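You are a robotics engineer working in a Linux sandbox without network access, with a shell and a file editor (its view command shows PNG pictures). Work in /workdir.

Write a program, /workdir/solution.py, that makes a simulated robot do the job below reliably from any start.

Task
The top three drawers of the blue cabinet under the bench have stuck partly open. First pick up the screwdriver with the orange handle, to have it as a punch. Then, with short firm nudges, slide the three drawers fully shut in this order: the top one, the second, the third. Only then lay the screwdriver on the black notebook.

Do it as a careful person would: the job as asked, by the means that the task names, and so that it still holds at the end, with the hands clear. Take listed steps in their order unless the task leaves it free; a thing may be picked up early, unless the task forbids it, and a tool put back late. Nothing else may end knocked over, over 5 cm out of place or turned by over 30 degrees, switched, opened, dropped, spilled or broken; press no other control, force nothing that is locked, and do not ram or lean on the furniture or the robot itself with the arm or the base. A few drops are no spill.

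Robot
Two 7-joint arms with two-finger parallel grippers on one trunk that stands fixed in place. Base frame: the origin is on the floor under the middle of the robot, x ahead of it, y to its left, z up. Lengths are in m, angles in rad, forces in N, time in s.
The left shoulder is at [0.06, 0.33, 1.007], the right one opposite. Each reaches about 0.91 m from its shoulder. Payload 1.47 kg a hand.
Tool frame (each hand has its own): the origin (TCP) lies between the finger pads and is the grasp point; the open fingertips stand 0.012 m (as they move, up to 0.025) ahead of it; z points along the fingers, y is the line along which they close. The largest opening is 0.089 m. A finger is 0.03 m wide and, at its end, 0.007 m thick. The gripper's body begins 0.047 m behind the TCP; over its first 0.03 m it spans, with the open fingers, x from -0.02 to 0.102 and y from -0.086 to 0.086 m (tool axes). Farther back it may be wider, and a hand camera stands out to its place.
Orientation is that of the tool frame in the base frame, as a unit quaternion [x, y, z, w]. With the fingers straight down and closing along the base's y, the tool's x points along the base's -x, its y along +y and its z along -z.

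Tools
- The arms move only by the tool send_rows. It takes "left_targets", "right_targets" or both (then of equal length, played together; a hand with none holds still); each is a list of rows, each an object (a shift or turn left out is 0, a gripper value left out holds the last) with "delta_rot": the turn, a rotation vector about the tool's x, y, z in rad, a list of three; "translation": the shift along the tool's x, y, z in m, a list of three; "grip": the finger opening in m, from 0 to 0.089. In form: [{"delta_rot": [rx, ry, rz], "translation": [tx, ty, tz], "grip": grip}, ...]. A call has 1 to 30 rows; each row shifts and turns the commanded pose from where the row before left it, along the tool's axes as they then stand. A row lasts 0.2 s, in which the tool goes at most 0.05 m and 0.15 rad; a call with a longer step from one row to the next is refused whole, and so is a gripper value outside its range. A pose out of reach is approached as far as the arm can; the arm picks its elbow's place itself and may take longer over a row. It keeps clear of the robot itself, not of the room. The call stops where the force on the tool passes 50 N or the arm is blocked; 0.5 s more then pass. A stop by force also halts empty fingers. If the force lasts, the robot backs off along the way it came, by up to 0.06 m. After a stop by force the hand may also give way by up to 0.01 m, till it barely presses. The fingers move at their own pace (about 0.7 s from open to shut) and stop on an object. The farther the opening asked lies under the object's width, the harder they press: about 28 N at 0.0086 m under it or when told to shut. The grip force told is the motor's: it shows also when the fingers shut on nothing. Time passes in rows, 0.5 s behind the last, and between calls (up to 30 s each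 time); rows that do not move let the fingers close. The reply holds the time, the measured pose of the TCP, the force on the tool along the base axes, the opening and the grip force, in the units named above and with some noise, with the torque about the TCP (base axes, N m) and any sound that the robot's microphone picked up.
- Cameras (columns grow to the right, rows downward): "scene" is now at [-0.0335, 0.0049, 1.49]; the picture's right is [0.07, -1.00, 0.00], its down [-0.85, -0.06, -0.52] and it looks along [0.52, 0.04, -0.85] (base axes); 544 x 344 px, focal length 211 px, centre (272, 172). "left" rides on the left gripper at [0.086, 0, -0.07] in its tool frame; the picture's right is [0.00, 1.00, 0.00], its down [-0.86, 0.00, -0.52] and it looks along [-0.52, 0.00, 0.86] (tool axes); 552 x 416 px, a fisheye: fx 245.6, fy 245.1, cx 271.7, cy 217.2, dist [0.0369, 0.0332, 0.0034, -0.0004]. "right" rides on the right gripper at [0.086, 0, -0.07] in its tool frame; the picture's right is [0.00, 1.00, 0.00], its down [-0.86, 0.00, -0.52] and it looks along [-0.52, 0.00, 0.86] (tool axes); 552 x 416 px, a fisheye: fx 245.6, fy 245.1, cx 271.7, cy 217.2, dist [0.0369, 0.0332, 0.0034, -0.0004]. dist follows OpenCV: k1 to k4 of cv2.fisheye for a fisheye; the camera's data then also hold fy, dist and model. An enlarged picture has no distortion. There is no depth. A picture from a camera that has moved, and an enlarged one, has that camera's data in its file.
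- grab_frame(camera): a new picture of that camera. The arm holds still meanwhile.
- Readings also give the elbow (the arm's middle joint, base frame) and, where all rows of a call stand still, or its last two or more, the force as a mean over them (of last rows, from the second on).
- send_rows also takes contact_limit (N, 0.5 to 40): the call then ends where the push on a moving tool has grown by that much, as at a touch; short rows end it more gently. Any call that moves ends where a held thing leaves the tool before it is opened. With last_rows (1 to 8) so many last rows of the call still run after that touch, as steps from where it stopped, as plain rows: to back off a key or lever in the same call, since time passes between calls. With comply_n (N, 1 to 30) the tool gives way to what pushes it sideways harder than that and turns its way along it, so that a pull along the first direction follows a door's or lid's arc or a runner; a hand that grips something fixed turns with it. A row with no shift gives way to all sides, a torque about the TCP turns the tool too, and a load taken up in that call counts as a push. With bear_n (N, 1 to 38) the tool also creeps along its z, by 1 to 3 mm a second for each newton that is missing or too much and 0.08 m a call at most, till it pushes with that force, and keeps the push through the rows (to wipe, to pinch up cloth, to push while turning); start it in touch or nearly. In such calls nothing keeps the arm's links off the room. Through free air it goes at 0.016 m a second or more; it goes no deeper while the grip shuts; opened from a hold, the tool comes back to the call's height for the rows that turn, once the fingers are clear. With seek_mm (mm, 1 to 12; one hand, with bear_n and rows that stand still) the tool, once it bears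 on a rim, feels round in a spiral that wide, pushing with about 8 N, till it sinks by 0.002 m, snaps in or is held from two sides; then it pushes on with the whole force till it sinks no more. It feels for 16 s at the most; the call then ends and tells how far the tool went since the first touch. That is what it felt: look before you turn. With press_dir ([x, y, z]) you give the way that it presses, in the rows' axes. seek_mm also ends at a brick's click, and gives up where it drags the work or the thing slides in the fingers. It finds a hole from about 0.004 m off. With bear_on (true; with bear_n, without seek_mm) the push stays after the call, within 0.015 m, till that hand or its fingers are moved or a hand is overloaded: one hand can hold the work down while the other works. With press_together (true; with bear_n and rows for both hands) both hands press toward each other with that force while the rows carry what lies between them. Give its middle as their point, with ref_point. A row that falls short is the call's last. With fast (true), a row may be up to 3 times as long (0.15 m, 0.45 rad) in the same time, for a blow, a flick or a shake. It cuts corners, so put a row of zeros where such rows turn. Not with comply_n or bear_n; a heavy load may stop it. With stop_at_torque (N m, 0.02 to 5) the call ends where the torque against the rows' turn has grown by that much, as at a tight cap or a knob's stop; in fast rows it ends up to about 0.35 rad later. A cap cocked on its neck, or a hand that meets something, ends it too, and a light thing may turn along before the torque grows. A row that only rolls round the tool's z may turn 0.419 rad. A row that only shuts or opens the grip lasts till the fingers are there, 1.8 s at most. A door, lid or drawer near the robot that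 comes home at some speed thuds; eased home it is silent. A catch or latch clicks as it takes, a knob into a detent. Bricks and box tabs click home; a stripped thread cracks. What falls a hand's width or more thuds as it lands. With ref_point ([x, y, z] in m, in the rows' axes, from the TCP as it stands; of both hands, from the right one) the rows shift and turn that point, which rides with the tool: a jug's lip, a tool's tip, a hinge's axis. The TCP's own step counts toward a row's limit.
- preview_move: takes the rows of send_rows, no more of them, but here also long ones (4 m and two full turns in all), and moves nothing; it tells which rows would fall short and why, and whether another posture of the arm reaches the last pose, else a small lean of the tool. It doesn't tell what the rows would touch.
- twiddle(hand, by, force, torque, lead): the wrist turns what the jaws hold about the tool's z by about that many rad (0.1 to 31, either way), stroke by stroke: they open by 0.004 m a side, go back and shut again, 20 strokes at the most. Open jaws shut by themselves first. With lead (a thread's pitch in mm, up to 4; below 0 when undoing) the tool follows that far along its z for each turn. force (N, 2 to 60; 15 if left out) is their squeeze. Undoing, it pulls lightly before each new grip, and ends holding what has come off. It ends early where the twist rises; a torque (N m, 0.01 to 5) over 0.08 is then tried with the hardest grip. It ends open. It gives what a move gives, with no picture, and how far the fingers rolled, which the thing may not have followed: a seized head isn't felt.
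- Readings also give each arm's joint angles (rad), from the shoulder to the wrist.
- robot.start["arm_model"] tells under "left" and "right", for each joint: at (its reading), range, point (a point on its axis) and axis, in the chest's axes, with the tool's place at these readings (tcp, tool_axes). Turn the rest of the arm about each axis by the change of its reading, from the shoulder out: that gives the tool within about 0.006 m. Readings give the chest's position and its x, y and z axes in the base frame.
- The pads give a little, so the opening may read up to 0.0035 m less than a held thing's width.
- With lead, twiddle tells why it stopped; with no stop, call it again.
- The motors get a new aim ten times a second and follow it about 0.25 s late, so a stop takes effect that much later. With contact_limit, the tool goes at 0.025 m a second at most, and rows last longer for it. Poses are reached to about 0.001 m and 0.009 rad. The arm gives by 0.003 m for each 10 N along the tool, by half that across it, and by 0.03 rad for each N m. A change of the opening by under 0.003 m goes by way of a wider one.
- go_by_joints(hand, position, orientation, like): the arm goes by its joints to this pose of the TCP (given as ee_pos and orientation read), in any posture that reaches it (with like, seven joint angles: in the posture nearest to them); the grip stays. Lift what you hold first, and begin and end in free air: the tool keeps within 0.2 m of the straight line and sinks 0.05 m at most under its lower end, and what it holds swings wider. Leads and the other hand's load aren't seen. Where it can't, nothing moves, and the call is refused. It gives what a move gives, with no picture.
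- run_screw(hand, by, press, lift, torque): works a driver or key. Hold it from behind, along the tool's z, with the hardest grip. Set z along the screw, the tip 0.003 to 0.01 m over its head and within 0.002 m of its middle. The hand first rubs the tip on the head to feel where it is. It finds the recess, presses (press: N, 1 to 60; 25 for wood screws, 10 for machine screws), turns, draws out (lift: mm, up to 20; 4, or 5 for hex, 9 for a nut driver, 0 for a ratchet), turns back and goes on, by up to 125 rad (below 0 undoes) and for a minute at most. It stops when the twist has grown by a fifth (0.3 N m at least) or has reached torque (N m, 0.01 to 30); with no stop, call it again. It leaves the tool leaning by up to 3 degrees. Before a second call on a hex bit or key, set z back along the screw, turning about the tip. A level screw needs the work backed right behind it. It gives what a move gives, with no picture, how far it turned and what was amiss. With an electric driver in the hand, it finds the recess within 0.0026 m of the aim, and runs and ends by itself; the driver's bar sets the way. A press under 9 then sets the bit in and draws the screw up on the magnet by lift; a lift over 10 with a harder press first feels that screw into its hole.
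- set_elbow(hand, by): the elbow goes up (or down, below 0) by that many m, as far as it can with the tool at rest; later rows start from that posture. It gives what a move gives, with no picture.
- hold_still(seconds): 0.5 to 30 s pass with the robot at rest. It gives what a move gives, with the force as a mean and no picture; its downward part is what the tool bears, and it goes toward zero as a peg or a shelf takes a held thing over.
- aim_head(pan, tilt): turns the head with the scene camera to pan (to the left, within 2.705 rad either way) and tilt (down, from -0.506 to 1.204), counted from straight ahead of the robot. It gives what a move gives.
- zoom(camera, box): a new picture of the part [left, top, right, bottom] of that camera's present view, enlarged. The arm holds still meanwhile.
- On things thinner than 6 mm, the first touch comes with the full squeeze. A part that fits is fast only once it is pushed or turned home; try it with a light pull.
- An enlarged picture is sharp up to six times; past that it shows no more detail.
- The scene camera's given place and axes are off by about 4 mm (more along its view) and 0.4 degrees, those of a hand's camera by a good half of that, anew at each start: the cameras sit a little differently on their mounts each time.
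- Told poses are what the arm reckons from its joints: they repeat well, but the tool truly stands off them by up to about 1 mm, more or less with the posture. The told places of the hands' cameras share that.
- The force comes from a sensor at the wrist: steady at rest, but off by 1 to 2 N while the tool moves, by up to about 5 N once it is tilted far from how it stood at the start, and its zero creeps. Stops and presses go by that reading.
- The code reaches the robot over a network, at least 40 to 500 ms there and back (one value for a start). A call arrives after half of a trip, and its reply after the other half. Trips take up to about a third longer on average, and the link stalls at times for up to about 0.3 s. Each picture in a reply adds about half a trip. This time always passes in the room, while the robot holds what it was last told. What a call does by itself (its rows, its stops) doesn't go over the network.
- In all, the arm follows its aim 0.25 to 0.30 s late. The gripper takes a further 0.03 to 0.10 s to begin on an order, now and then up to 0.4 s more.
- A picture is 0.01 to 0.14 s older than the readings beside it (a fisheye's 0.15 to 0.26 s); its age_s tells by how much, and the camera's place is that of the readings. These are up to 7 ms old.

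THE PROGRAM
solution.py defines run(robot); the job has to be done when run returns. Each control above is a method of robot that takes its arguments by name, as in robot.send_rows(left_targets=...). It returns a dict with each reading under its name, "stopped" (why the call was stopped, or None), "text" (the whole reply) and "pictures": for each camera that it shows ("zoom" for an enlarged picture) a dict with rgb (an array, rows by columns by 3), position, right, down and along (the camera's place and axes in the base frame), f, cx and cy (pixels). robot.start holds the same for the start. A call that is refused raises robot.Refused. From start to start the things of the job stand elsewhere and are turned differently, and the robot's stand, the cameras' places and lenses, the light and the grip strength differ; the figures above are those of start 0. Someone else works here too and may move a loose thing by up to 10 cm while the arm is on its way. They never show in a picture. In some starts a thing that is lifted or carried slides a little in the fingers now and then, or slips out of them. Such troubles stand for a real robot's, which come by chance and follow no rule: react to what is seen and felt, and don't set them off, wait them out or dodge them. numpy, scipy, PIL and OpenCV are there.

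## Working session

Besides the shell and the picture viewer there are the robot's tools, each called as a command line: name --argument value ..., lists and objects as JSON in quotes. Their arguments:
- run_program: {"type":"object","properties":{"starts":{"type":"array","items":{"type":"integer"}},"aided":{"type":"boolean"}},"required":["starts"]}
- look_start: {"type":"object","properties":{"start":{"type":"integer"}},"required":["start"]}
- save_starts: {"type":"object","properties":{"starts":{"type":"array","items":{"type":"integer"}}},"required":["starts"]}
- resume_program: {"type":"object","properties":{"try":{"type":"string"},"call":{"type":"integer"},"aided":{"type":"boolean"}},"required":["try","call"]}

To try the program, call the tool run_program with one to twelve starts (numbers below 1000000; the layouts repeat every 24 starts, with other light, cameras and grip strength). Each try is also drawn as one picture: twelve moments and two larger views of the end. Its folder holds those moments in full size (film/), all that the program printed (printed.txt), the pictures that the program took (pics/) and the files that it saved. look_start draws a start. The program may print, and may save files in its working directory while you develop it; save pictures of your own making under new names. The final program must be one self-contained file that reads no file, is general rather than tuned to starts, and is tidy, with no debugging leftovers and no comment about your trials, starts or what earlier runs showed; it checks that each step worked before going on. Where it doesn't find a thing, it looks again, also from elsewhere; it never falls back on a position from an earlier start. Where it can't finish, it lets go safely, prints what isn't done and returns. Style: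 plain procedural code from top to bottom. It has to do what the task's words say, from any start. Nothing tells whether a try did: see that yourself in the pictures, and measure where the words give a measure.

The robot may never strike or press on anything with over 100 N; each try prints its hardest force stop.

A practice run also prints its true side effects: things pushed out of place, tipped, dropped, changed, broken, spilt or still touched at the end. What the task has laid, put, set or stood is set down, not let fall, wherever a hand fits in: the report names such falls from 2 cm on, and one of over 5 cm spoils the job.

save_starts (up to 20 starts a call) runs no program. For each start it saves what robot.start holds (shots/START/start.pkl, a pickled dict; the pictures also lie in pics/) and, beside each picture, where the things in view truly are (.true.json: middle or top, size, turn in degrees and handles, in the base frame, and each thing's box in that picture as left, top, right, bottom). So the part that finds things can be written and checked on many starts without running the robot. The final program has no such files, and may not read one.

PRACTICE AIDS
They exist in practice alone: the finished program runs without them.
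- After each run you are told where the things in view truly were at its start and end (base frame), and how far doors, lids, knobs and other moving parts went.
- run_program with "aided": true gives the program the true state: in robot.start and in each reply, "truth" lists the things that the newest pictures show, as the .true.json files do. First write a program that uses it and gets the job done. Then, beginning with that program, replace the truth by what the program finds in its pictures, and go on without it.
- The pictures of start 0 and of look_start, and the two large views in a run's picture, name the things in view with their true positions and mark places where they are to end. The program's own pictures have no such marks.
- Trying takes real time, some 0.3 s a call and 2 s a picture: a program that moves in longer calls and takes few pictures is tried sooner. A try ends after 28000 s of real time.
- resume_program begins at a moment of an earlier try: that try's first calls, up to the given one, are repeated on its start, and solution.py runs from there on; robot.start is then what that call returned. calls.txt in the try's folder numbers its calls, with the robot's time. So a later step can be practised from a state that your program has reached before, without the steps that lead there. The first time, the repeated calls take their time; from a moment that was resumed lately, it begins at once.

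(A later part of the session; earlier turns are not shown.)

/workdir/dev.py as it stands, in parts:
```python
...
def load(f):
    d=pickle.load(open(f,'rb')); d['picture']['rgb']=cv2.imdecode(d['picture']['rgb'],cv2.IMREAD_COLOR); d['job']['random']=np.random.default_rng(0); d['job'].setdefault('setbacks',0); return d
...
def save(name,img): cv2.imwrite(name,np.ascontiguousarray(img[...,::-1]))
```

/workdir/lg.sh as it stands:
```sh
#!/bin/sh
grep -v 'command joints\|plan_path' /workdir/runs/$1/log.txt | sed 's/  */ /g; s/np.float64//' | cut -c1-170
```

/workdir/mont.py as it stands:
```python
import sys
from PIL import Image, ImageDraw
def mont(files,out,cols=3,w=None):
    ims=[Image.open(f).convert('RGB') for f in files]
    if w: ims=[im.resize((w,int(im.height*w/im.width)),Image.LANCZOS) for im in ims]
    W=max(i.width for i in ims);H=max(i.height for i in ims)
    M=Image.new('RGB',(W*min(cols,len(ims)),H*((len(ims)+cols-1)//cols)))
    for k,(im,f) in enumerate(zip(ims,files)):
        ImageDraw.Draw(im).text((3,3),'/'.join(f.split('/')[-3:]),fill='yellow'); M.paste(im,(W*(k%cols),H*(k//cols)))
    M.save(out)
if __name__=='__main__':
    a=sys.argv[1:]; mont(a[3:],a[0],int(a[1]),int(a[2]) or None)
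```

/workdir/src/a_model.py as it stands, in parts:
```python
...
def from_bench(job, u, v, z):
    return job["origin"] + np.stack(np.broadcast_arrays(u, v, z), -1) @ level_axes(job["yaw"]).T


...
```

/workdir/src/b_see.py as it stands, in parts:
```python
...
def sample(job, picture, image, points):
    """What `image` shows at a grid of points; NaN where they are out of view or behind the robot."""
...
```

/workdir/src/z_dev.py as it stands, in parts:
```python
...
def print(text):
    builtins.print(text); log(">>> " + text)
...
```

run_program --starts '[0,2,4,11,15,16,17,18,20,21,22,23]' --aided true

```text
start 0: the program ran to its end; ended at 155 s after 117 calls; force stops 0; side effects: none; picture: runs/017_start0/film.png
truly, at the start (base frame, m): cross screwdriver middle [0.675, 0.024, 0.915], turned 3.0 degrees; top drawer cabinet drawer middle [0.702, 0.066, 0.706], slid to 0.08 (shut 0.0, open 0.375); second drawer cabinet drawer middle [0.688, 0.052, 0.634], slid to 0.1 (shut 0.0, open 0.375); third drawer cabinet drawer middle [0.674, 0.038, 0.562], slid to 0.12 (shut 0.0, open 0.375); notebook middle [0.539, 0.249, 0.906], turned -31.0 degrees
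truly, at the end (base frame, m): cross screwdriver middle [0.541, 0.251, 0.928], turned 29.0 degrees; top drawer cabinet drawer middle [0.759, 0.123, 0.706], slid to 0.0 (shut 0.0, open 0.375); second drawer cabinet drawer middle [0.759, 0.123, 0.634], slid to -0.0 (shut 0.0, open 0.375); third drawer cabinet drawer middle [0.759, 0.123, 0.562], slid to -0.0 (shut 0.0, open 0.375); notebook middle [0.539, 0.25, 0.906], turned -31.0 degrees; orange switch cable middle [0.436, 0.784, 1.069]; start button middle [0.5, 0.554, 0.962], slid to -0.0 (shut 0.0, open 0.004); focus button middle [0.541, 0.513, 0.962], slid to -0.0 (shut 0.0, open 0.004); laser switch middle [0.569, 0.615, 0.967], turned to 90.0 degrees (shut 0.0, open 90.0); park button middle [0.582, 0.472, 0.962], slid to -0.0 (shut 0.0, open 0.004); lamp switch middle [0.621, 0.562, 0.967], turned to 90.0 degrees (shut 0.0, open 90.0)
truly, parts that move: top drawer cabinet drawer slides from 0 (shut) to 375 (open) mm: 80 at the start, 0 to 80 on the way, 0 at the end; second drawer cabinet drawer slides from 0 (shut) to 375 (open) mm: 100 at the start, -0 to 100 on the way, -0 at the end; third drawer cabinet drawer slides from 0 (shut) to 375 (open) mm: 120 at the start, 0 to 120 on the way, -0 at the end; park button slides from 0 (shut) to 4 (open) mm: -0 at the start, -0 to -0 on the way, -0 at the end; reset button slides from 0 (shut) to 4 (open) mm: -0 at the start, -0 to -0 on the way, -0 at the end; emergency stop slides from 0 (shut) to 8 (open) mm: 0 at the start, 0 to 0 on the way, 0 at the end; focus button slides from 0 (shut) to 4 (open) mm: -0 at the start, -0 to -0 on the way, -0 at the end; start button slides from 0 (shut) to 4 (open) mm: -0 at the start, -0 to -0 on the way, -0 at the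 end
Trying again: the fingers did not come down round the handle.
Done: the three drawers are shut and the screwdriver lies on the notebook.

start 2: the program ran to its end; ended at 146 s after 116 calls; force stops 0; side effects: none; picture: runs/017_start2/film.png
truly, at the start (base frame, m): cross screwdriver middle [0.714, -0.084, 0.915], turned -82.0 degrees; top drawer cabinet drawer middle [0.593, -0.2, 0.706], slid to 0.08 (shut 0.0, open 0.375); second drawer cabinet drawer middle [0.573, -0.2, 0.634], slid to 0.1 (shut 0.0, open 0.375); third drawer cabinet drawer middle [0.553, -0.2, 0.562], slid to 0.12 (shut 0.0, open 0.375); notebook middle [0.611, 0.171, 0.906], turned 165.0 degrees; emergency stop middle [0.8, 0.034, 0.984], slid to 0.0 (shut 0.0, open 0.008); reset button middle [0.795, 0.114, 0.962], slid to -0.0 (shut 0.0, open 0.004); park button middle [0.795, 0.172, 0.962], slid to -0.0 (shut 0.0, open 0.004); gauge plunger middle [0.821, -0.105, 1.088], slid to -0.0 (shut 0.0, open 0.025)
truly, at the end (base frame, m): cross screwdriver middle [0.616, 0.166, 0.928], turned 44.0 degrees; top drawer cabinet drawer middle [0.673, -0.2, 0.706], slid to 0.0 (shut 0.0, open 0.375); second drawer cabinet drawer middle [0.673, -0.2, 0.634], slid to -0.0 (shut 0.0, open 0.375); third drawer cabinet drawer middle [0.673, -0.2, 0.562], slid to -0.0 (shut 0.0, open 0.375); notebook middle [0.611, 0.171, 0.906], turned 165.0 degrees
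truly, parts that move: top drawer cabinet drawer slides from 0 (shut) to 375 (open) mm: 80 at the start, 0 to 80 on the way, 0 at the end; second drawer cabinet drawer slides from 0 (shut) to 375 (open) mm: 100 at the start, -0 to 100 on the way, -0 at the end; third drawer cabinet drawer slides from 0 (shut) to 375 (open) mm: 120 at the start, 0 to 120 on the way, -0 at the end; emergency stop slides from 0 (shut) to 8 (open) mm: 0 at the start, 0 to 0 on the way, 0 at the end; reset button slides from 0 (shut) to 4 (open) mm: -0 at the start, -0 to -0 on the way, -0 at the end; park button slides from 0 (shut) to 4 (open) mm: -0 at the start, -0 to -0 on the way, -0 at the end; gauge plunger slides from 0 (shut) to 25 (open) mm: -0 at the start, -0 to -0 on the way, -0 at the end; focus button slides from 0 (shut) to 4 (open) mm: -0 at the start, -0 to -0 on the way, -0 at the end
Done: the three drawers are shut and the screwdriver lies on the notebook.

start 4: the program ran to its end; ended at 138 s after 111 calls; force stops 0; side effects: none; picture: runs/017_start4/film.png
truly, at the start (base frame, m): cross screwdriver middle [0.558, -0.235, 0.915], turned 146.0 degrees; top drawer cabinet drawer middle [0.593, -0.1, 0.706], slid to 0.08 (shut 0.0, open 0.375); second drawer cabinet drawer middle [0.573, -0.1, 0.634], slid to 0.1 (shut 0.0, open 0.375); third drawer cabinet drawer middle [0.553, -0.1, 0.562], slid to 0.12 (shut 0.0, open 0.375); notebook middle [0.6, 0.159, 0.906], turned -174.0 degrees
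truly, at the end (base frame, m): cross screwdriver middle [0.594, 0.159, 0.928], turned 66.0 degrees; top drawer cabinet drawer middle [0.673, -0.1, 0.706], slid to 0.0 (shut 0.0, open 0.375); second drawer cabinet drawer middle [0.673, -0.1, 0.634], slid to -0.0 (shut 0.0, open 0.375); third drawer cabinet drawer middle [0.673, -0.1, 0.562], slid to -0.0 (shut 0.0, open 0.375); notebook middle [0.6, 0.159, 0.906], turned -174.0 degrees
truly, parts that move: top drawer cabinet drawer slides from 0 (shut) to 375 (open) mm: 80 at the start, 0 to 80 on the way, 0 at the end; second drawer cabinet drawer slides from 0 (shut) to 375 (open) mm: 100 at the start, 0 to 100 on the way, -0 at the end; third drawer cabinet drawer slides from 0 (shut) to 375 (open) mm: 120 at the start, 0 to 120 on the way, -0 at the end; parts scale tare button slides from 0 (shut) to 2 (open) mm: -0 at the start, -0 to -0 on the way, -0 at the end; bath timer dial turns from 0 (shut) to 90 (open) degrees: 0 at the start, 0 to 0 on the way, 0 at the end; bath start button slides from 0 (shut) to 4 (open) mm: -0 at the start, -0 to -0 on the way, -0 at the end; gauge plunger slides from 0 (shut) to 25 (open) mm: -0 at the start, -0 to -0 on the way, -0 at the end; extractor switch turns from 0 (shut) to 90 (open) degrees: 0 at the start, 0 to 0 on the way, 0 at the end
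Done: the three drawers are shut and the screwdriver lies on the notebook.

start 11: the program ran to its end; ended at 143 s after 115 calls; force stops 0; side effects: none; picture: runs/017_start11/film.png
truly, at the start (base frame, m): cross screwdriver middle [0.62, -0.1, 0.915], turned 29.0 degrees; top drawer cabinet drawer middle [0.593, -0.2, 0.706], slid to 0.08 (shut 0.0, open 0.375); second drawer cabinet drawer middle [0.573, -0.2, 0.634], slid to 0.1 (shut 0.0, open 0.375); third drawer cabinet drawer middle [0.553, -0.2, 0.562], slid to 0.12 (shut 0.0, open 0.375); notebook middle [0.621, 0.25, 0.906], turned -82.0 degrees
truly, at the end (base frame, m): cross screwdriver middle [0.62, 0.251, 0.928], turned 39.0 degrees; top drawer cabinet drawer middle [0.673, -0.2, 0.706], slid to 0.0 (shut 0.0, open 0.375); second drawer cabinet drawer middle [0.673, -0.2, 0.634], slid to -0.0 (shut 0.0, open 0.375); third drawer cabinet drawer middle [0.673, -0.2, 0.562], slid to -0.0 (shut 0.0, open 0.375); notebook middle [0.621, 0.25, 0.906], turned -82.0 degrees
truly, parts that move: top drawer cabinet drawer slides from 0 (shut) to 375 (open) mm: 80 at the start, 0 to 80 on the way, 0 at the end; second drawer cabinet drawer slides from 0 (shut) to 375 (open) mm: 100 at the start, 0 to 100 on the way, -0 at the end; third drawer cabinet drawer slides from 0 (shut) to 375 (open) mm: 120 at the start, 0 to 120 on the way, -0 at the end; gauge plunger slides from 0 (shut) to 25 (open) mm: -0 at the start, -0 to -0 on the way, -0 at the end; emergency stop slides from 0 (shut) to 8 (open) mm: 0 at the start, 0 to 0 on the way, 0 at the end; reset button slides from 0 (shut) to 4 (open) mm: -0 at the start, -0 to -0 on the way, -0 at the end; main switch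 turns from 0 (shut) to 90 (open) degrees: 90 at the start, 90 to 90 on the way, 90 at the end; park button slides from 0 (shut) to 4 (open) mm: -0 at the start, -0 to -0 on the way, -0 at the end
Trying again: the notebook or the screwdriver has shifted.
Done: the three drawers are shut and the screwdriver lies on the notebook.

start 15: the program ran to its end; ended at 129 s after 105 calls; force stops 0; side effects: none; picture: runs/017_start15/film.png
truly, at the start (base frame, m): cross screwdriver middle [0.554, -0.117, 0.915], turned 30.0 degrees; top drawer cabinet drawer middle [0.561, -0.136, 0.706], slid to 0.08 (shut 0.0, open 0.375); second drawer cabinet drawer middle [0.547, -0.122, 0.634], slid to 0.1 (shut 0.0, open 0.375); third drawer cabinet drawer middle [0.532, -0.108, 0.562], slid to 0.12 (shut 0.0, open 0.375); notebook middle [0.813, 0.064, 0.906], turned 105.0 degrees; bath timer dial middle [0.514, -0.464, 0.97], turned to 0.0 degrees (shut 0.0, open 90.0); parts scale tare button middle [0.593, -0.367, 0.919], slid to -0.0 (shut 0.0, open 0.002); bath start button middle [0.44, -0.539, 0.965], slid to -0.0 (shut 0.0, open 0.004)
truly, at the end (base frame, m): cross screwdriver middle [0.809, 0.084, 0.928], turned 29.0 degrees; top drawer cabinet drawer middle [0.617, -0.193, 0.706], slid to -0.0 (shut 0.0, open 0.375); second drawer cabinet drawer middle [0.617, -0.193, 0.634], slid to -0.0 (shut 0.0, open 0.375); third drawer cabinet drawer middle [0.617, -0.193, 0.562], slid to -0.0 (shut 0.0, open 0.375); notebook middle [0.813, 0.064, 0.906], turned 105.0 degrees; extractor switch middle [0.337, -0.655, 1.082], turned to 0.0 degrees (shut 0.0, open 90.0); extractor lid middle [0.397, -0.821, 1.076], turned to -0.0 degrees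 (shut 0.0, open 100.0); bath start button middle [0.44, -0.539, 0.965], slid to -0.0 (shut 0.0, open 0.004); bath lid middle [0.545, -0.566, 1.042], turned -135.0 degrees; ultrasonic bath middle [0.526, -0.547, 0.965], turned -135.0 degrees; bath timer dial middle [0.514, -0.464, 0.97], turned to 0.0 degrees (shut 0.0, open 90.0)
truly, parts that move: top drawer cabinet drawer slides from 0 (shut) to 375 (open) mm: 80 at the start, 0 to 80 on the way, -0 at the end; second drawer cabinet drawer slides from 0 (shut) to 375 (open) mm: 100 at the start, 0 to 100 on the way, -0 at the end; third drawer cabinet drawer slides from 0 (shut) to 375 (open) mm: 120 at the start, 0 to 120 on the way, -0 at the end; bath timer dial turns from 0 (shut) to 90 (open) degrees: 0 at the start, 0 to 0 on the way, 0 at the end; parts scale tare button slides from 0 (shut) to 2 (open) mm: -0 at the start, -0 to -0 on the way, -0 at the end; bath start button slides from 0 (shut) to 4 (open) mm: -0 at the start, -0 to -0 on the way, -0 at the end; extractor switch turns from 0 (shut) to 90 (open) degrees: 0 at the start, 0 to 0 on the way, 0 at the end; gauge plunger slides from 0 (shut) to 25 (open) mm: -0 at the start, -0 to -0 on the way, -0 at the end
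Done: the three drawers are shut and the screwdriver lies on the notebook.

start 16: the program ran to its end; ended at 170 s after 114 calls; force stops 0; side effects: none; picture: runs/017_start16/film.png
truly, at the start (base frame, m): cross screwdriver middle [0.585, -0.292, 0.915], turned -111.0 degrees; top drawer cabinet drawer middle [0.593, -0.1, 0.706], slid to 0.08 (shut 0.0, open 0.375); second drawer cabinet drawer middle [0.573, -0.1, 0.634], slid to 0.1 (shut 0.0, open 0.375); third drawer cabinet drawer middle [0.553, -0.1, 0.562], slid to 0.12 (shut 0.0, open 0.375); notebook middle [0.599, 0.298, 0.906], turned 70.0 degrees; emergency stop middle [0.8, 0.134, 0.984], slid to 0.0 (shut 0.0, open 0.008)
truly, at the end (base frame, m): cross screwdriver middle [0.598, 0.304, 0.928], turned 25.0 degrees; top drawer cabinet drawer middle [0.673, -0.1, 0.706], slid to -0.0 (shut 0.0, open 0.375); second drawer cabinet drawer middle [0.673, -0.1, 0.634], slid to -0.0 (shut 0.0, open 0.375); third drawer cabinet drawer middle [0.673, -0.1, 0.562], slid to -0.0 (shut 0.0, open 0.375); notebook middle [0.599, 0.298, 0.906], turned 70.0 degrees
truly, parts that move: top drawer cabinet drawer slides from 0 (shut) to 375 (open) mm: 80 at the start, 0 to 80 on the way, -0 at the end; second drawer cabinet drawer slides from 0 (shut) to 375 (open) mm: 100 at the start, -0 to 100 on the way, -0 at the end; third drawer cabinet drawer slides from 0 (shut) to 375 (open) mm: 120 at the start, 0 to 120 on the way, -0 at the end; emergency stop slides from 0 (shut) to 8 (open) mm: 0 at the start, 0 to 0 on the way, 0 at the end; reset button slides from 0 (shut) to 4 (open) mm: -0 at the start, -0 to -0 on the way, -0 at the end; park button slides from 0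 (shut) to 4 (open) mm: -0 at the start, -0 to -0 on the way, -0 at the end; focus button slides from 0 (shut) to 4 (open) mm: -0 at the start, -0 to -0 on the way, -0 at the end; bath start button slides from 0 (shut) to 4 (open) mm: -0 at the start, -0 to -0 on the way, -0 at the end
Trying again: the fingers did not come down round the handle.
Done: the three drawers are shut and the screwdriver lies on the notebook.

start 17: the program ran to its end; ended at 154 s after 111 calls; force stops 0; side effects: none; picture: runs/017_start17/film.png
truly, at the start (base frame, m): cross screwdriver middle [0.598, -0.358, 0.915], turned -153.0 degrees; top drawer cabinet drawer middle [0.593, -0.15, 0.706], slid to 0.08 (shut 0.0, open 0.375); second drawer cabinet drawer middle [0.573, -0.15, 0.634], slid to 0.1 (shut 0.0, open 0.375); third drawer cabinet drawer middle [0.553, -0.15, 0.562], slid to 0.12 (shut 0.0, open 0.375); notebook middle [0.646, -0.097, 0.906], turned 170.0 degrees
truly, at the end (base frame, m): cross screwdriver middle [0.646, -0.099, 0.928], turned -72.0 degrees; top drawer cabinet drawer middle [0.673, -0.15, 0.706], slid to 0.0 (shut 0.0, open 0.375); second drawer cabinet drawer middle [0.673, -0.15, 0.634], slid to -0.0 (shut 0.0, open 0.375); third drawer cabinet drawer middle [0.673, -0.15, 0.562], slid to -0.0 (shut 0.0, open 0.375); notebook middle [0.646, -0.097, 0.906], turned 170.0 degrees
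truly, parts that move: top drawer cabinet drawer slides from 0 (shut) to 375 (open) mm: 80 at the start, 0 to 80 on the way, 0 at the end; second drawer cabinet drawer slides from 0 (shut) to 375 (open) mm: 100 at the start, 0 to 100 on the way, -0 at the end; third drawer cabinet drawer slides from 0 (shut) to 375 (open) mm: 120 at the start, 0 to 120 on the way, -0 at the end; parts scale tare button slides from 0 (shut) to 2 (open) mm: -0 at the start, -0 to -0 on the way, -0 at the end; bath timer dial turns from 0 (shut) to 90 (open) degrees: 0 at the start, 0 to 0 on the way, 0 at the end; bath start button slides from 0 (shut) to 4 (open) mm: -0 at the start, -0 to -0 on the way, -0 at the end; gauge plunger slides from 0 (shut) to 25 (open) mm: -0 at the start, -0 to -0 on the way, -0 at the end; extractor switch turns from 0 (shut) to 90 (open) degrees: 0 at the start, 0 to 0 on the way, 0 at the end
Done: the three drawers are shut and the screwdriver lies on the notebook.

start 18: the program ran to its end; ended at 167 s after 119 calls; force stops 0; side effects: none; picture: runs/017_start18/film.png
truly, at the start (base frame, m): cross screwdriver middle [0.597, -0.175, 0.915], turned -95.0 degrees; top drawer cabinet drawer middle [0.643, -0.15, 0.706], slid to 0.08 (shut 0.0, open 0.375); second drawer cabinet drawer middle [0.623, -0.15, 0.634], slid to 0.1 (shut 0.0, open 0.375); third drawer cabinet drawer middle [0.603, -0.15, 0.562], slid to 0.12 (shut 0.0, open 0.375); notebook middle [0.684, 0.222, 0.906], turned 161.0 degrees
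truly, at the end (base frame, m): cross screwdriver middle [0.68, 0.228, 0.928], turned 41.0 degrees; top drawer cabinet drawer middle [0.723, -0.15, 0.706], slid to -0.0 (shut 0.0, open 0.375); second drawer cabinet drawer middle [0.723, -0.15, 0.634], slid to -0.0 (shut 0.0, open 0.375); third drawer cabinet drawer middle [0.723, -0.15, 0.562], slid to -0.0 (shut 0.0, open 0.375); notebook middle [0.684, 0.222, 0.906], turned 161.0 degrees
truly, parts that move: top drawer cabinet drawer slides from 0 (shut) to 375 (open) mm: 80 at the start, 0 to 80 on the way, -0 at the end; second drawer cabinet drawer slides from 0 (shut) to 375 (open) mm: 100 at the start, -0 to 100 on the way, -0 at the end; third drawer cabinet drawer slides from 0 (shut) to 375 (open) mm: 120 at the start, 0 to 120 on the way, -0 at the end; start button slides from 0 (shut) to 4 (open) mm: -0 at the start, -0 to -0 on the way, -0 at the end; emergency stop slides from 0 (shut) to 8 (open) mm: 0 at the start, 0 to 0 on the way, 0 at the end; reset button slides from 0 (shut) to 4 (open) mm: -0 at the start, -0 to -0 on the way, -0 at the end; park button slides from 0 (shut) to 4 (open) mm: -0 at the start, -0 to -0 on the way, -0 at the end; gauge plunger slides from 0 (shut) to 25 (open) mm: -0 at the start, -0 to -0 on the way, -0 at the end
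Trying again: the fingers did not come down round the handle.
Done: the three drawers are shut and the screwdriver lies on the notebook.

start 20: the program ran to its end; ended at 137 s after 102 calls; force stops 0; side effects: marker was pushed out of place; picture: runs/017_start20/film.png
truly, at the start (base frame, m): cross screwdriver middle [0.673, -0.321, 0.915], turned 97.0 degrees; top drawer cabinet drawer middle [0.693, -0.1, 0.706], slid to 0.08 (shut 0.0, open 0.375); second drawer cabinet drawer middle [0.673, -0.1, 0.634], slid to 0.1 (shut 0.0, open 0.375); third drawer cabinet drawer middle [0.653, -0.1, 0.562], slid to 0.12 (shut 0.0, open 0.375); notebook middle [0.7, 0.29, 0.906], turned 64.0 degrees
truly, at the end (base frame, m): cross screwdriver middle [0.666, 0.288, 0.928], turned 18.0 degrees; top drawer cabinet drawer middle [0.773, -0.1, 0.706], slid to 0.0 (shut 0.0, open 0.375); second drawer cabinet drawer middle [0.773, -0.1, 0.634], slid to -0.0 (shut 0.0, open 0.375); third drawer cabinet drawer middle [0.773, -0.1, 0.562], slid to -0.0 (shut 0.0, open 0.375); notebook middle [0.701, 0.29, 0.906], turned 64.0 degrees
truly, parts that move: top drawer cabinet drawer slides from 0 (shut) to 375 (open) mm: 80 at the start, 0 to 80 on the way, 0 at the end; second drawer cabinet drawer slides from 0 (shut) to 375 (open) mm: 100 at the start, -0 to 100 on the way, -0 at the end; third drawer cabinet drawer slides from 0 (shut) to 375 (open) mm: 120 at the start, 0 to 120 on the way, -0 at the end; bath timer dial turns from 0 (shut) to 90 (open) degrees: 0 at the start, 0 to 0 on the way, 0 at the end; bath start button slides from 0 (shut) to 4 (open) mm: -0 at the start, -0 to -0 on the way, -0 at the end; extractor switch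 turns from 0 (shut) to 90 (open) degrees: 0 at the start, 0 to 0 on the way, 0 at the end; parts scale tare button slides from 0 (shut) to 2 (open) mm: -0 at the start, -0 to -0 on the way, -0 at the end; gauge plunger slides from 0 (shut) to 25 (open) mm: -0 at the start, -0 to -0 on the way, -0 at the end
Done: the three drawers are shut and the screwdriver lies on the notebook.

start 21: the program ran to its end; ended at 157 s after 112 calls; force stops 0; side effects: none; picture: runs/017_start21/film.png
truly, at the start (base frame, m): cross screwdriver middle [0.553, -0.133, 0.915], turned -67.0 degrees; top drawer cabinet drawer middle [0.593, -0.1, 0.706], slid to 0.08 (shut 0.0, open 0.375); second drawer cabinet drawer middle [0.573, -0.1, 0.634], slid to 0.1 (shut 0.0, open 0.375); third drawer cabinet drawer middle [0.553, -0.1, 0.562], slid to 0.12 (shut 0.0, open 0.375); notebook middle [0.657, 0.128, 0.906], turned 14.0 degrees; gauge plunger middle [0.821, -0.005, 1.088], slid to -0.0 (shut 0.0, open 0.025)
truly, at the end (base frame, m): cross screwdriver middle [0.658, 0.128, 0.928], turned 72.0 degrees; top drawer cabinet drawer middle [0.673, -0.1, 0.706], slid to 0.0 (shut 0.0, open 0.375); second drawer cabinet drawer middle [0.673, -0.1, 0.634], slid to -0.0 (shut 0.0, open 0.375); third drawer cabinet drawer middle [0.673, -0.1, 0.562], slid to -0.0 (shut 0.0, open 0.375); notebook middle [0.657, 0.128, 0.906], turned 14.0 degrees
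truly, parts that move: top drawer cabinet drawer slides from 0 (shut) to 375 (open) mm: 80 at the start, -0 to 80 on the way, 0 at the end; second drawer cabinet drawer slides from 0 (shut) to 375 (open) mm: 100 at the start, -0 to 100 on the way, -0 at the end; third drawer cabinet drawer slides from 0 (shut) to 375 (open) mm: 120 at the start, -0 to 120 on the way, -0 at the end; gauge plunger slides from 0 (shut) to 25 (open) mm: -0 at the start, -0 to -0 on the way, -0 at the end; emergency stop slides from 0 (shut) to 8 (open) mm: 0 at the start, 0 to 0 on the way, 0 at the end; parts scale tare button slides from 0 (shut) to 2 (open) mm: -0 at the start, -0 to -0 on the way, -0 at the end; reset button slides from 0 (shut) to 4 (open) mm: -0 at the start, -0 to -0 on the way, -0 at the end; bath timer dial turns from 0 (shut) to 90 (open) degrees: 0 at the start, 0 to 0 on the way, 0 at the end
Trying again: the fingers did not come down round the handle.
Done: the three drawers are shut and the screwdriver lies on the notebook.

start 22: the program ran to its end; ended at 124 s after 97 calls; force stops 0; side effects: none; picture: runs/017_start22/film.png
truly, at the start (base frame, m): cross screwdriver middle [0.74, 0.26, 0.915], turned 133.0 degrees; top drawer cabinet drawer middle [0.525, 0.313, 0.706], slid to 0.08 (shut 0.0, open 0.375); second drawer cabinet drawer middle [0.511, 0.299, 0.634], slid to 0.1 (shut 0.0, open 0.375); third drawer cabinet drawer middle [0.497, 0.285, 0.562], slid to 0.12 (shut 0.0, open 0.375); notebook middle [0.438, 0.479, 0.906], turned 65.0 degrees; emergency stop middle [0.506, 0.625, 0.984], slid to 0.0 (shut 0.0, open 0.008); gauge plunger middle [0.619, 0.542, 1.088], slid to -0.0 (shut 0.0, open 0.025);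 reset button middle [0.446, 0.678, 0.962], slid to -0.0 (shut 0.0, open 0.004); park button middle [0.405, 0.719, 0.962], slid to -0.0 (shut 0.0, open 0.004); digital gauge middle [0.636, 0.559, 1.005], turned -45.0 degrees; main switch middle [0.568, 0.687, 0.966], turned to 90.0 degrees (shut 0.0, open 90.0); focus button middle [0.364, 0.76, 0.962], slid to -0.0 (shut 0.0, open 0.004); text dial middle [0.503, 0.751, 0.967], turned to 0.0 degrees (shut 0.0, open 120.0); start button middle [0.323, 0.801, 0.962], slid to -0.0 (shut 0.0, open 0.004); lamp switch middle [0.445, 0.81, 0.967], turned to 90.0 degrees (shut 0.0, open 90.0); laser switch middle [0.392, 0.862, 0.967], turned to 90.0 degrees (shut 0.0, open 90.0)
truly, at the end (base frame, m): cross screwdriver middle [0.437, 0.48, 0.928], turned 124.0 degrees; top drawer cabinet drawer middle [0.582, 0.37, 0.706], slid to 0.0 (shut 0.0, open 0.375); second drawer cabinet drawer middle [0.582, 0.37, 0.634], slid to -0.0 (shut 0.0, open 0.375); third drawer cabinet drawer middle [0.582, 0.37, 0.562], slid to -0.0 (shut 0.0, open 0.375); notebook middle [0.438, 0.479, 0.906], turned 65.0 degrees
truly, parts that move: top drawer cabinet drawer slides from 0 (shut) to 375 (open) mm: 80 at the start, 0 to 80 on the way, 0 at the end; second drawer cabinet drawer slides from 0 (shut) to 375 (open) mm: 100 at the start, 0 to 100 on the way, -0 at the end; third drawer cabinet drawer slides from 0 (shut) to 375 (open) mm: 120 at the start, 0 to 120 on the way, -0 at the end; emergency stop slides from 0 (shut) to 8 (open) mm: 0 at the start, 0 to 0 on the way, 0 at the end; gauge plunger slides from 0 (shut) to 25 (open) mm: -0 at the start, -0 to -0 on the way, -0 at the end; reset button slides from 0 (shut) to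 4 (open) mm: -0 at the start, -0 to -0 on the way, -0 at the end; park button slides from 0 (shut) to 4 (open) mm: -0 at the start, -0 to -0 on the way, -0 at the end; main switch turns from 0 (shut) to 90 (open) degrees: 90 at the start, 90 to 90 on the way, 90 at the end
Done: the three drawers are shut and the screwdriver lies on the notebook.

start 23: the program ran to its end; ended at 151 s after 105 calls; force stops 0; side effects: none; picture: runs/017_start23/film.png
truly, at the start (base frame, m): cross screwdriver middle [0.711, -0.126, 0.915], turned 98.0 degrees; top drawer cabinet drawer middle [0.643, -0.1, 0.706], slid to 0.08 (shut 0.0, open 0.375); second drawer cabinet drawer middle [0.623, -0.1, 0.634], slid to 0.1 (shut 0.0, open 0.375); third drawer cabinet drawer middle [0.603, -0.1, 0.562], slid to 0.12 (shut 0.0, open 0.375); notebook middle [0.658, 0.104, 0.906], turned -89.0 degrees
truly, at the end (base frame, m): cross screwdriver middle [0.661, 0.102, 0.928], turned 32.0 degrees; top drawer cabinet drawer middle [0.723, -0.1, 0.706], slid to 0.0 (shut 0.0, open 0.375); second drawer cabinet drawer middle [0.723, -0.1, 0.634], slid to -0.0 (shut 0.0, open 0.375); third drawer cabinet drawer middle [0.723, -0.1, 0.562], slid to -0.0 (shut 0.0, open 0.375); notebook middle [0.658, 0.104, 0.906], turned -89.0 degrees
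truly, parts that move: top drawer cabinet drawer slides from 0 (shut) to 375 (open) mm: 80 at the start, 0 to 80 on the way, 0 at the end; second drawer cabinet drawer slides from 0 (shut) to 375 (open) mm: 100 at the start, -0 to 100 on the way, -0 at the end; third drawer cabinet drawer slides from 0 (shut) to 375 (open) mm: 120 at the start, 0 to 120 on the way, -0 at the end; parts scale tare button slides from 0 (shut) to 2 (open) mm: -0 at the start, -0 to -0 on the way, -0 at the end; bath timer dial turns from 0 (shut) to 90 (open) degrees: 0 at the start, 0 to 0 on the way, 0 at the end; gauge plunger slides from 0 (shut) to 25 (open) mm: -0 at the start, -0 to -0 on the way, -0 at the end; bath start button slides from 0 (shut) to 4 (open) mm: -0 at the start, -0 to -0 on the way, -0 at the end; emergency stop slides from 0 (shut) to 8 (open) mm: 0 at the start, 0 to 0 on the way, 0 at the end
Trying again: the notebook or the screwdriver has shifted.
Done: the three drawers are shut and the screwdriver lies on the notebook.
```

```bash
cd /workdir && ./lg.sh 017_start20; ls runs/017_start20/film
```

```text
[ 6.5 #0] travel left cost 0.34 at [-0.331 0.823 1.22 ] q [-0.166 -0.277 -0.679 1.508 -0.18 1.847 1.466] (0.0s)
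[ 15.6 #0] travel right cost 0.40 at [-0.144 0.05 1.217] q [ 0.611 -0.329 0.025 1.767 -0.218 1.397 -2.5 ] (0.0s)
[ 15.6 #1] find_notebook [0.122 0.445 0.913] 154 err [ 2.571 -9.8 ] 0.2 (1.1s)
[ 15.6 #1] find_screwdriver [ 0.103 -0.219 0.915] 99 err [ 1.047 -5.993 0. ] 1.6 (0.2s)
[ 15.6 #1] find_openings [0.078 0.097 0.117] eye [-0.249 0.049 1.249] origin [ 0.579 -0.164 0. ] yaw -0.19 (0.0s)
[ 15.6 #1] centre_cabinet True origin [ 0.579 -0.113 0. ] (0.0s)
[ 15.6 #1] choose_grasp ('right', 1, (0.5536921905584122)) (8.7s)
[ 15.6 #1] plan_pick 3.05 gap 0.06 variant [ 0. 0. -0.3] (0.1s)
[ 30.0 #1] travel right cost 3.05 at [ 0.098 -0.299 1.018] q [-0.382 0.582 0.108 1.16 0.426 1.484 -1.765] (0.0s)
[ 30.0 #2] find_screwdriver [ 0.099 -0.263 0.915] 97 err [-2.443 1.021 0. ] 0.0 (0.2s)
[ 35.1 #2] command right [ 0.098 -0.272 0.93 ] F [-0.6, 0.6, -0.7] gap 0.06 (0.0s)
[ 35.1 #3] fit_lying [ 0.1 -0.263 0.915] 96 err [-2.016 0.486 0. ] -0.8 shares [0.782 0.948] (0.1s)
[ 37.2 #4] find_hold mid [-2.004 0. 21.151] pitch 31.4 true mid [-0.504 0.166 17.997] pitch 30.8 y -0.07 0.08 0.1 0.12 (0.2s)
[ 40.1 #5] find_hold mid [-0.244 0. 18.241] pitch 31.1 true mid [-1.031 -0.363 18.028] pitch 30.7 y -0.06 0.08 0.1 0.12 (0.2s)
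[ 40.1 #5] plan_nudges 0 cost 0.36 axis [ 1. -0. -0.] fingers [ 0.517 0.855 -0.028] hinge load 0.00 (0.2s)
[ 48.4 #5] travel right cost 0.36 at [-0.242 -0.256 0.737] q [-0.941 0.824 -0.063 2.412 1.134 1.545 -1.629] (0.6s)
[ 48.4 #6] find_hold mid [-0.921 0. 18.91 ] pitch 32.5 true mid [-1.308 0.028 18.656] pitch 31.0 y -0.05 0.08 0.1 0.12 (0.2s)
[ 51.5 #7] find_hold mid [ 0.264 0. 17.964] pitch 31.5 true mid [-1.364 -0.61 17.917] pitch 30.1 y -0.04 0.0534 0.1 0.12 (0.2s)
[ 54.5 #8] find_hold mid [ 0.41 0. 16.874] pitch 28.8 true mid [-1.502 -0.306 17.823] pitch 29.0 y -0.05 0.0326 0.1 0.12 (0.2s)
[ 56.6 #8] command right [-0.153 -0.248 0.739] F [-0.1, 0.7, -1.9] gap 0.0336 heard: click (0.0s)
[ 60.9 #8] command right [-0.145 -0.248 0.738] F [-1.1, 0.9, -1.4] gap 0.0336 stopped in row 10 (0.0s)
[ 62.0 #8] plan_nudges 1 cost 0.28 axis [ 1. 0. -0.] fingers [ 0.482 0.876 -0.022] hinge load -0.00 (0.2s)
[ 65.5 #8] travel right cost 0.28 at [-0.26 -0.255 0.665] q [-1.094 1.088 0.039 2.241 1.017 1.419 -1.671] (0.3s)
[ 65.5 #9] find_hold mid [-0.525 0. 17.386] pitch 30.7 true mid [-1.267 -0.657 18.064] pitch 27.7 y -0.03 -0.0 0.1 0.12 (0.2s)
[ 68.7 #10] find_hold mid [-0.627 0. 17.952] pitch 30.0 true mid [-1.211 -0.034 17.408] pitch 28.8 y -0.03 0.0 0.0757 0.12 (0.2s)
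[ 71.7 #11] find_hold mid [-1.226 0. 17.54 ] pitch 28.5 true mid [-1.461 -0.25 17.749] pitch 27.9 y -0.03 0.0 0.0522 0.12 (0.2s)
[ 74.8 #12] find_hold mid [-1.05 0. 17.881] pitch 28.5 true mid [-1.542 0.32 17.576] pitch 27.8 y -0.03 0.0 0.0306 0.12 (0.2s)
[ 77.9 #12] command right [-0.163 -0.256 0.669] F [0.0, 0.8, -2.7] gap 0.0331 heard: click (0.0s)
[ 81.3 #12] command right [-0.143 -0.254 0.668] F [-0.2, 1.2, -2.2] gap 0.0331 stopped in row 10 (0.0s)
[ 82.4 #12] plan_nudges 2 cost 0.28 axis [1. 0. 0.] fingers [ 0.477 0.879 -0.011] hinge load -0.00 (0.2s)
[ 85.9 #12] travel right cost 0.28 at [-0.28 -0.256 0.593] q [-1.247 1.35 0.103 2.044 0.875 1.321 -1.678] (0.1s)
[ 85.9 #13] find_hold mid [-0.939 0. 17.168] pitch 29.2 true mid [-1.326 -0.103 17.271] pitch 26.2 y -0.04 0.0 -0.0 0.12 (0.2s)
[ 89.0 #14] find_hold mid [-1.226 0. 17.128] pitch 27.8 true mid [-1.052 -0.081 17.458] pitch 26.4 y -0.03 0.0 -0.0 0.0949 (0.2s)
[ 92.0 #15] find_hold mid [-1.536 0. 17.064] pitch 27.4 true mid [-1.94 -0.595 16.615] pitch 26.5 y -0.02 0.0 -0.0 0.0734 (0.2s)
[ 95.0 #16] find_hold mid [-1.831 0. 17.418] pitch 27.2 true mid [-1.986 -0.52 17.639] pitch 24.5 y -0.02 0.0 -0.0 0.052 (0.2s)
[ 98.1 #17] find_hold mid [-1.804 0. 17.749] pitch 26.1 true mid [-2.093 0.447 17.11 ] pitch 24.4 y -0.03 0.0 -0.0 0.0296 (0.2s)
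[ 100.2 #17] command right [-0.152 -0.25 0.594] F [-0.1, 1.3, -2.0] gap 0.0331 heard: click (0.0s)
[ 104.6 #17] command right [-0.142 -0.25 0.594] F [-0.9, 1.0, -1.7] gap 0.0331 stopped in row 10 (0.0s)
[ 115.2 #17] travel right cost 0.20 at [-0.144 0.05 1.217] q [-0.157 -0.316 0.705 1.668 0.004 1.391 -2.582] (0.4s)
[ 115.2 #18] find_notebook [0.121 0.396 0.913] 154 err [ 0.232 -7.349] 0.4 (1.0s)
[ 115.2 #18] find_openings [ 0.001 -0. -0.002] eye [-0.249 0.051 1.25 ] origin [ 0.579 -0.113 0. ] yaw 0.06 (0.0s)
[ 121.7 #18] travel right cost 5.56 at [0.021 0.346 1.032] q [0.779 0.835 0.021 0.812 0.061 1.018 0.523] (0.0s)
[ 121.7 #19] find_notebook [0.122 0.409 0.913] 153 err [0.43 6.494] -1.1 (1.0s)
[ 121.7 #20] find_hold mid [-0.813 0. 17.486] pitch 31.0 true mid [-1.869 0.116 16.459] pitch 28.7 y 0.00 0.0 -0.0 -0.0 (0.2s)
[ 128.3 #20] command right [0.03 0.375 0.947] F [-0.1, 0.2, 0.0] gap 0.032 stopped in row 14 (0.0s)
[ 131.4 #21] find_screwdriver [0.034 0.388 0.928] 19 err [-0.299 3.925 0. ] 1.3 (0.3s)
[ 137.1 #21] travel right cost 0.26 at [-0.144 0.05 1.217] q [ 0.727 -0.222 0.017 1.664 -0.253 1.419 -2.396] (0.0s)
[ 137.1 #22] find_notebook [0.121 0.393 0.913] 155 err [ 0.914 -10.361] 0.9 (1.0s)
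[ 137.1 #22] find_screwdriver [0.032 0.372 0.928] 19 err [ -0.662 -12.275 0. ] 1.1 (0.2s)
>>> Done: the three drawers are shut and the screwdriver lies on the notebook.
00_0s.png
01_13s.png
02_35s.png
03_46s.png
04_57s.png
05_67s.png
06_79s.png
07_89s.png
08_99s.png
09_111s.png
10_128s.png
11_137s.png
```

View /workdir/runs/017_start20/film.png

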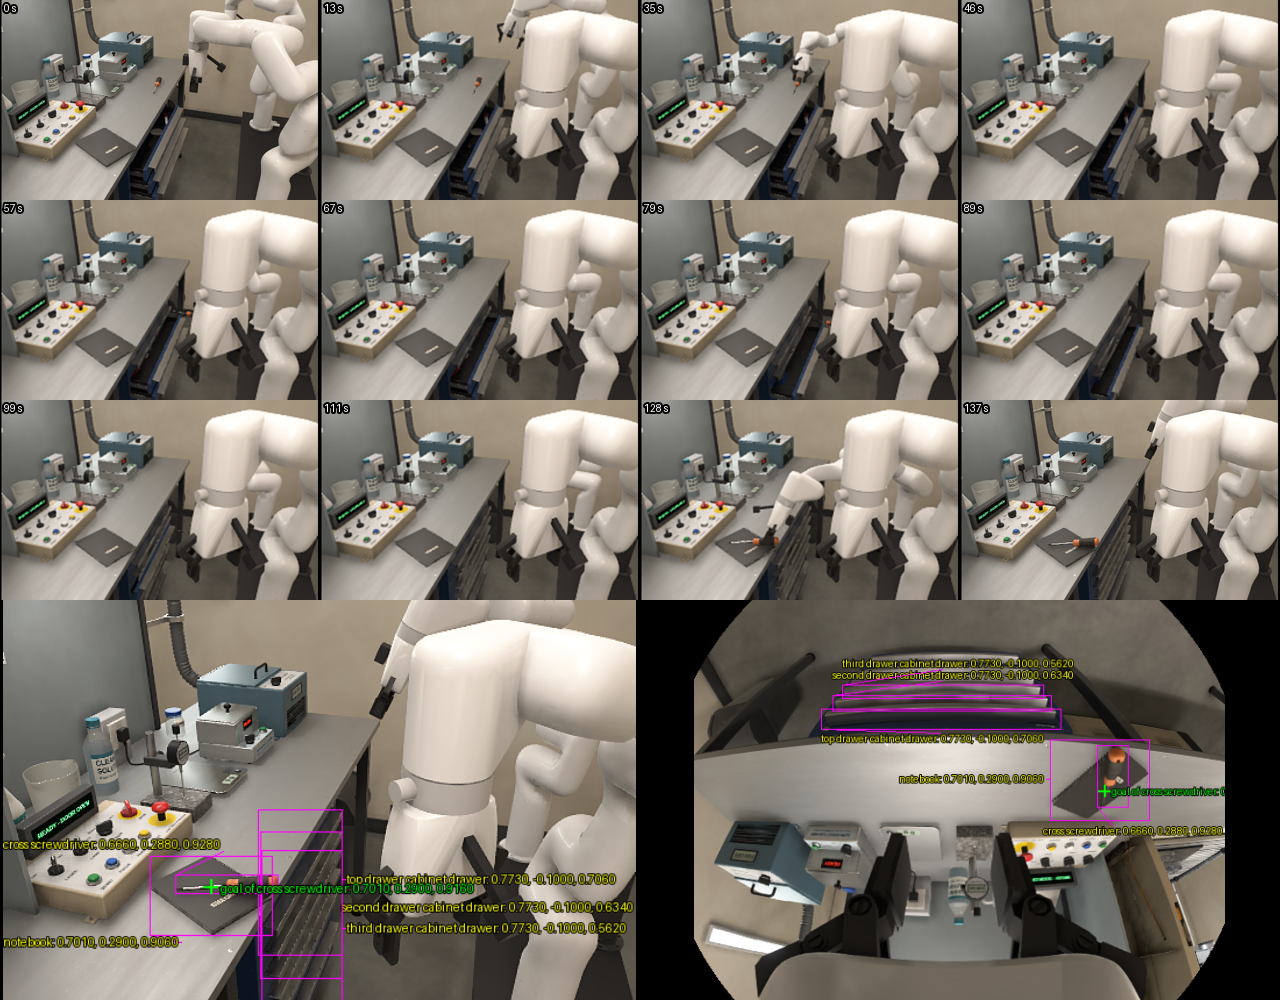

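```bash
cd /workdir && python3 - <<'E'
from dev import *
import collections,os
names=collections.Counter()
for f in glob.glob('runs/01[67]*/look*'):
    d=pickle.load(open(f,'rb')); names.update(d['truth'].keys())
    if 'marker' in d['truth']: print(f,d['truth']['marker'])
print(dict(names))
k=0
for s in (20,0,2,4,11,15,16,17,18,21,22,23):
    d=load(glob.glob(f'runs/017_start{s}/look_001*')[0]); job,pic=d['job'],d['picture']
    job['origin']=load(glob.glob(f'runs/017_start{s}/look_002*')[0])['job']['origin']
    u,v=np.meshgrid(np.arange(0.2,-0.05,-0.001),np.arange(0.33,-0.33,-0.001),indexing='ij')
    P=from_bench(job,u,v,0.695)
    img=np.stack([np.nan_to_num(sample(job,pic,pic['rgb'][...,c],P)) for c in range(3)],-1)
    save(f'/tmp/s{s:02d}.png',(255*(img/255)**0.5).astype(np.uint8))
os.system('python3 mont.py m.png 3 600 '+' '.join(f'/tmp/s{s:02d}.png' for s in (20,0,2,4,11,15,16,17,18,21,22,23)))
E
grep -l marker shots/*/pics/*.true.json | head
```

```text
{'cross screwdriver': 570, 'top drawer cabinet drawer': 570, 'second drawer cabinet drawer': 570, 'third drawer cabinet drawer': 570, 'notebook': 570, 'gauge plunger': 194, 'parts scale tare button': 108, 'digital gauge': 191, 'parts scale': 136, 'emergency stop': 173, 'bath timer dial': 116, 'main switch': 155, 'reset button': 127, 'ultrasonic bath': 93, 'park button': 139, 'bath lid': 88, 'fourth drawer cabinet drawer': 36, 'fifth drawer cabinet drawer': 14, 'extractor switch': 54, 'focus button': 121, 'text dial': 116, 'bath start button': 88, 'lamp switch': 107, 'masking tape': 37, 'pliers': 64, 'start button': 97, 'laser switch': 85, 'hex key': 113, 'paint brush': 35, 'magnifying glass': 161, 'marker pen': 143, 'orange switch cable': 28, 'ultrasonic bath cord': 28, 'extractor lid': 22}
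```

View /workdir/m.png

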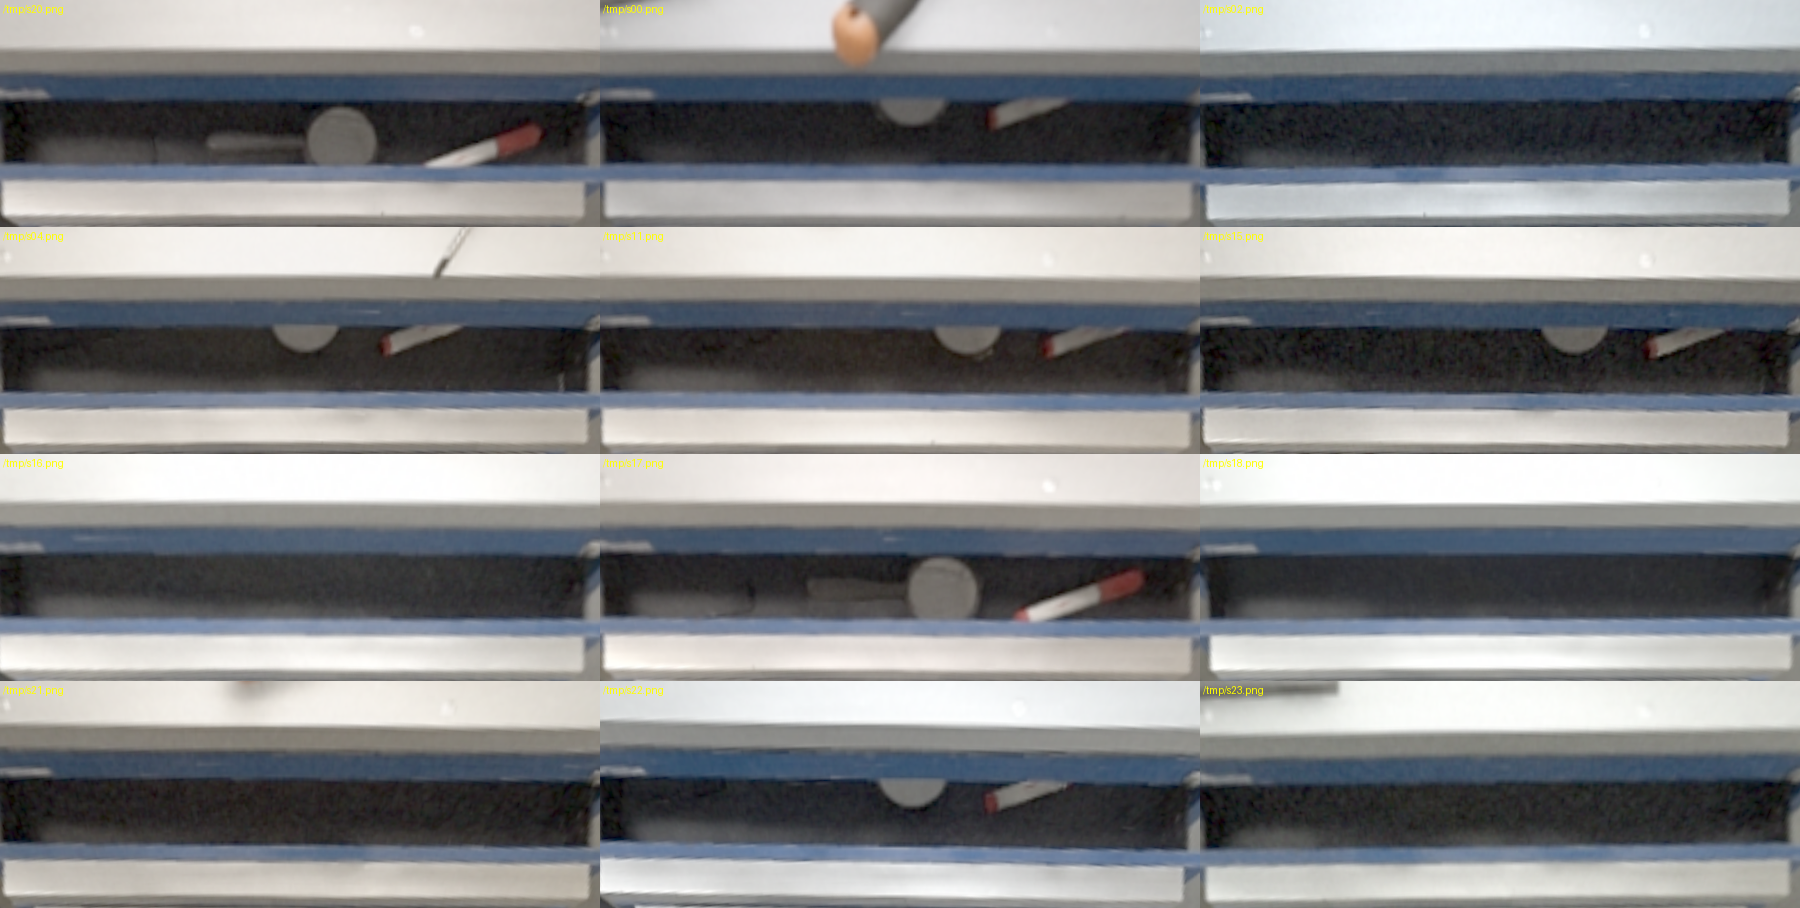

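```bash
cd /workdir && cat > t_mark.py <<'E'
from dev import *
for r in sorted(sum((glob.glob(f'runs/{p}') for p in sys.argv[1].split(',')),[])):
    out=[];first={}
    for f in sorted(glob.glob(r+'/look*')):
        d=pickle.load(open(f,'rb')); T=d['truth']
        if not T: continue
        t=T['top drawer cabinet drawer']; n=-np.array(t['axis']); A=np.array([n,[-n[1],n[0],0],[0,0,1]])
        for name in sys.argv[2:] or ['marker pen']:
            if name in T:
                m=T[name]; p=A@(np.array(m['centre'])-t['centre'])*1000
                if name not in first: first[name]=p; out.append(f"[{name} at {p.round()} yaw {m['yaw']}]")
                s=f"{t['now']*1000:.0f}:{(p-first[name])[0]:.0f}/{(p-first[name])[1]:.0f}"
                if s!=out[-1]: out.append(s)
    print(r[5:],*out)
E
python3 t_mark.py '014*,016*,017*'
```

```text
014_start14 [marker pen at [ -28. -156.   -4.] yaw -70.0] 80:0/0 60:-2/-1 34:-10/-3 0:-8/-3
014_start19
014_start3
014_start7
016_start1 [marker pen at [ -86. -200.   -4.] yaw -70.0] 80:0/0 54:11/4 31:30/12 -0:26/11 0:26/11
016_start10 [marker pen at [  16. -200.   -4.] yaw -70.0] 80:0/0 59:-1/0 35:-9/-2
016_start12 [marker pen at [ -74. -200.   -4.] yaw -70.0] 80:0/0 57:-8/-3 34:-1/1 -0:4/3 0:4/3
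016_start13 [marker pen at [ -59. -200.   -4.] yaw -70.0] 80:0/0 61:0/0 37:-1/0
016_start15
016_start16
016_start3
016_start4 [marker pen at [ -28. -161.   -4.] yaw -70.0] 80:0/0
016_start5
016_start6
016_start8
016_start9
017_start0 [marker pen at [ -28. -168.   -4.] yaw -25.0] 80:0/0 59:-1/0 35:-1/1 0:-6/-1
017_start11 [marker pen at [ -28. -228.   -4.] yaw -70.0] 80:0/0 51:2/1 31:-5/-1 -0:-8/-2 0:-8/-2
017_start15 [marker pen at [ -28. -233.   -4.] yaw -114.0] 80:0/0 52:-4/-1 30:-11/-2 -0:-2/1
017_start16
017_start17 [marker pen at [ -78. -200.   -4.] yaw -70.0] 80:0/0 53:-8/-3 31:-12/-3 -0:-7/-3 0:-7/-3
017_start18
017_start2
017_start20 [marker pen at [ -88. -200.   -4.] yaw -70.0] 80:0/0 53:33/12 33:29/12 -0:28/12 0:28/12
017_start21
017_start22 [marker pen at [ -28. -170.   -4.] yaw -25.0] 80:0/0 53:-4/-1 31:-9/-1 0:-2/-1
017_start23
017_start4 [marker pen at [ -28. -161.   -4.] yaw -70.0] 80:0/0 51:-3/-1 28:2/1 -0:-4/-1 0:-4/-1
```

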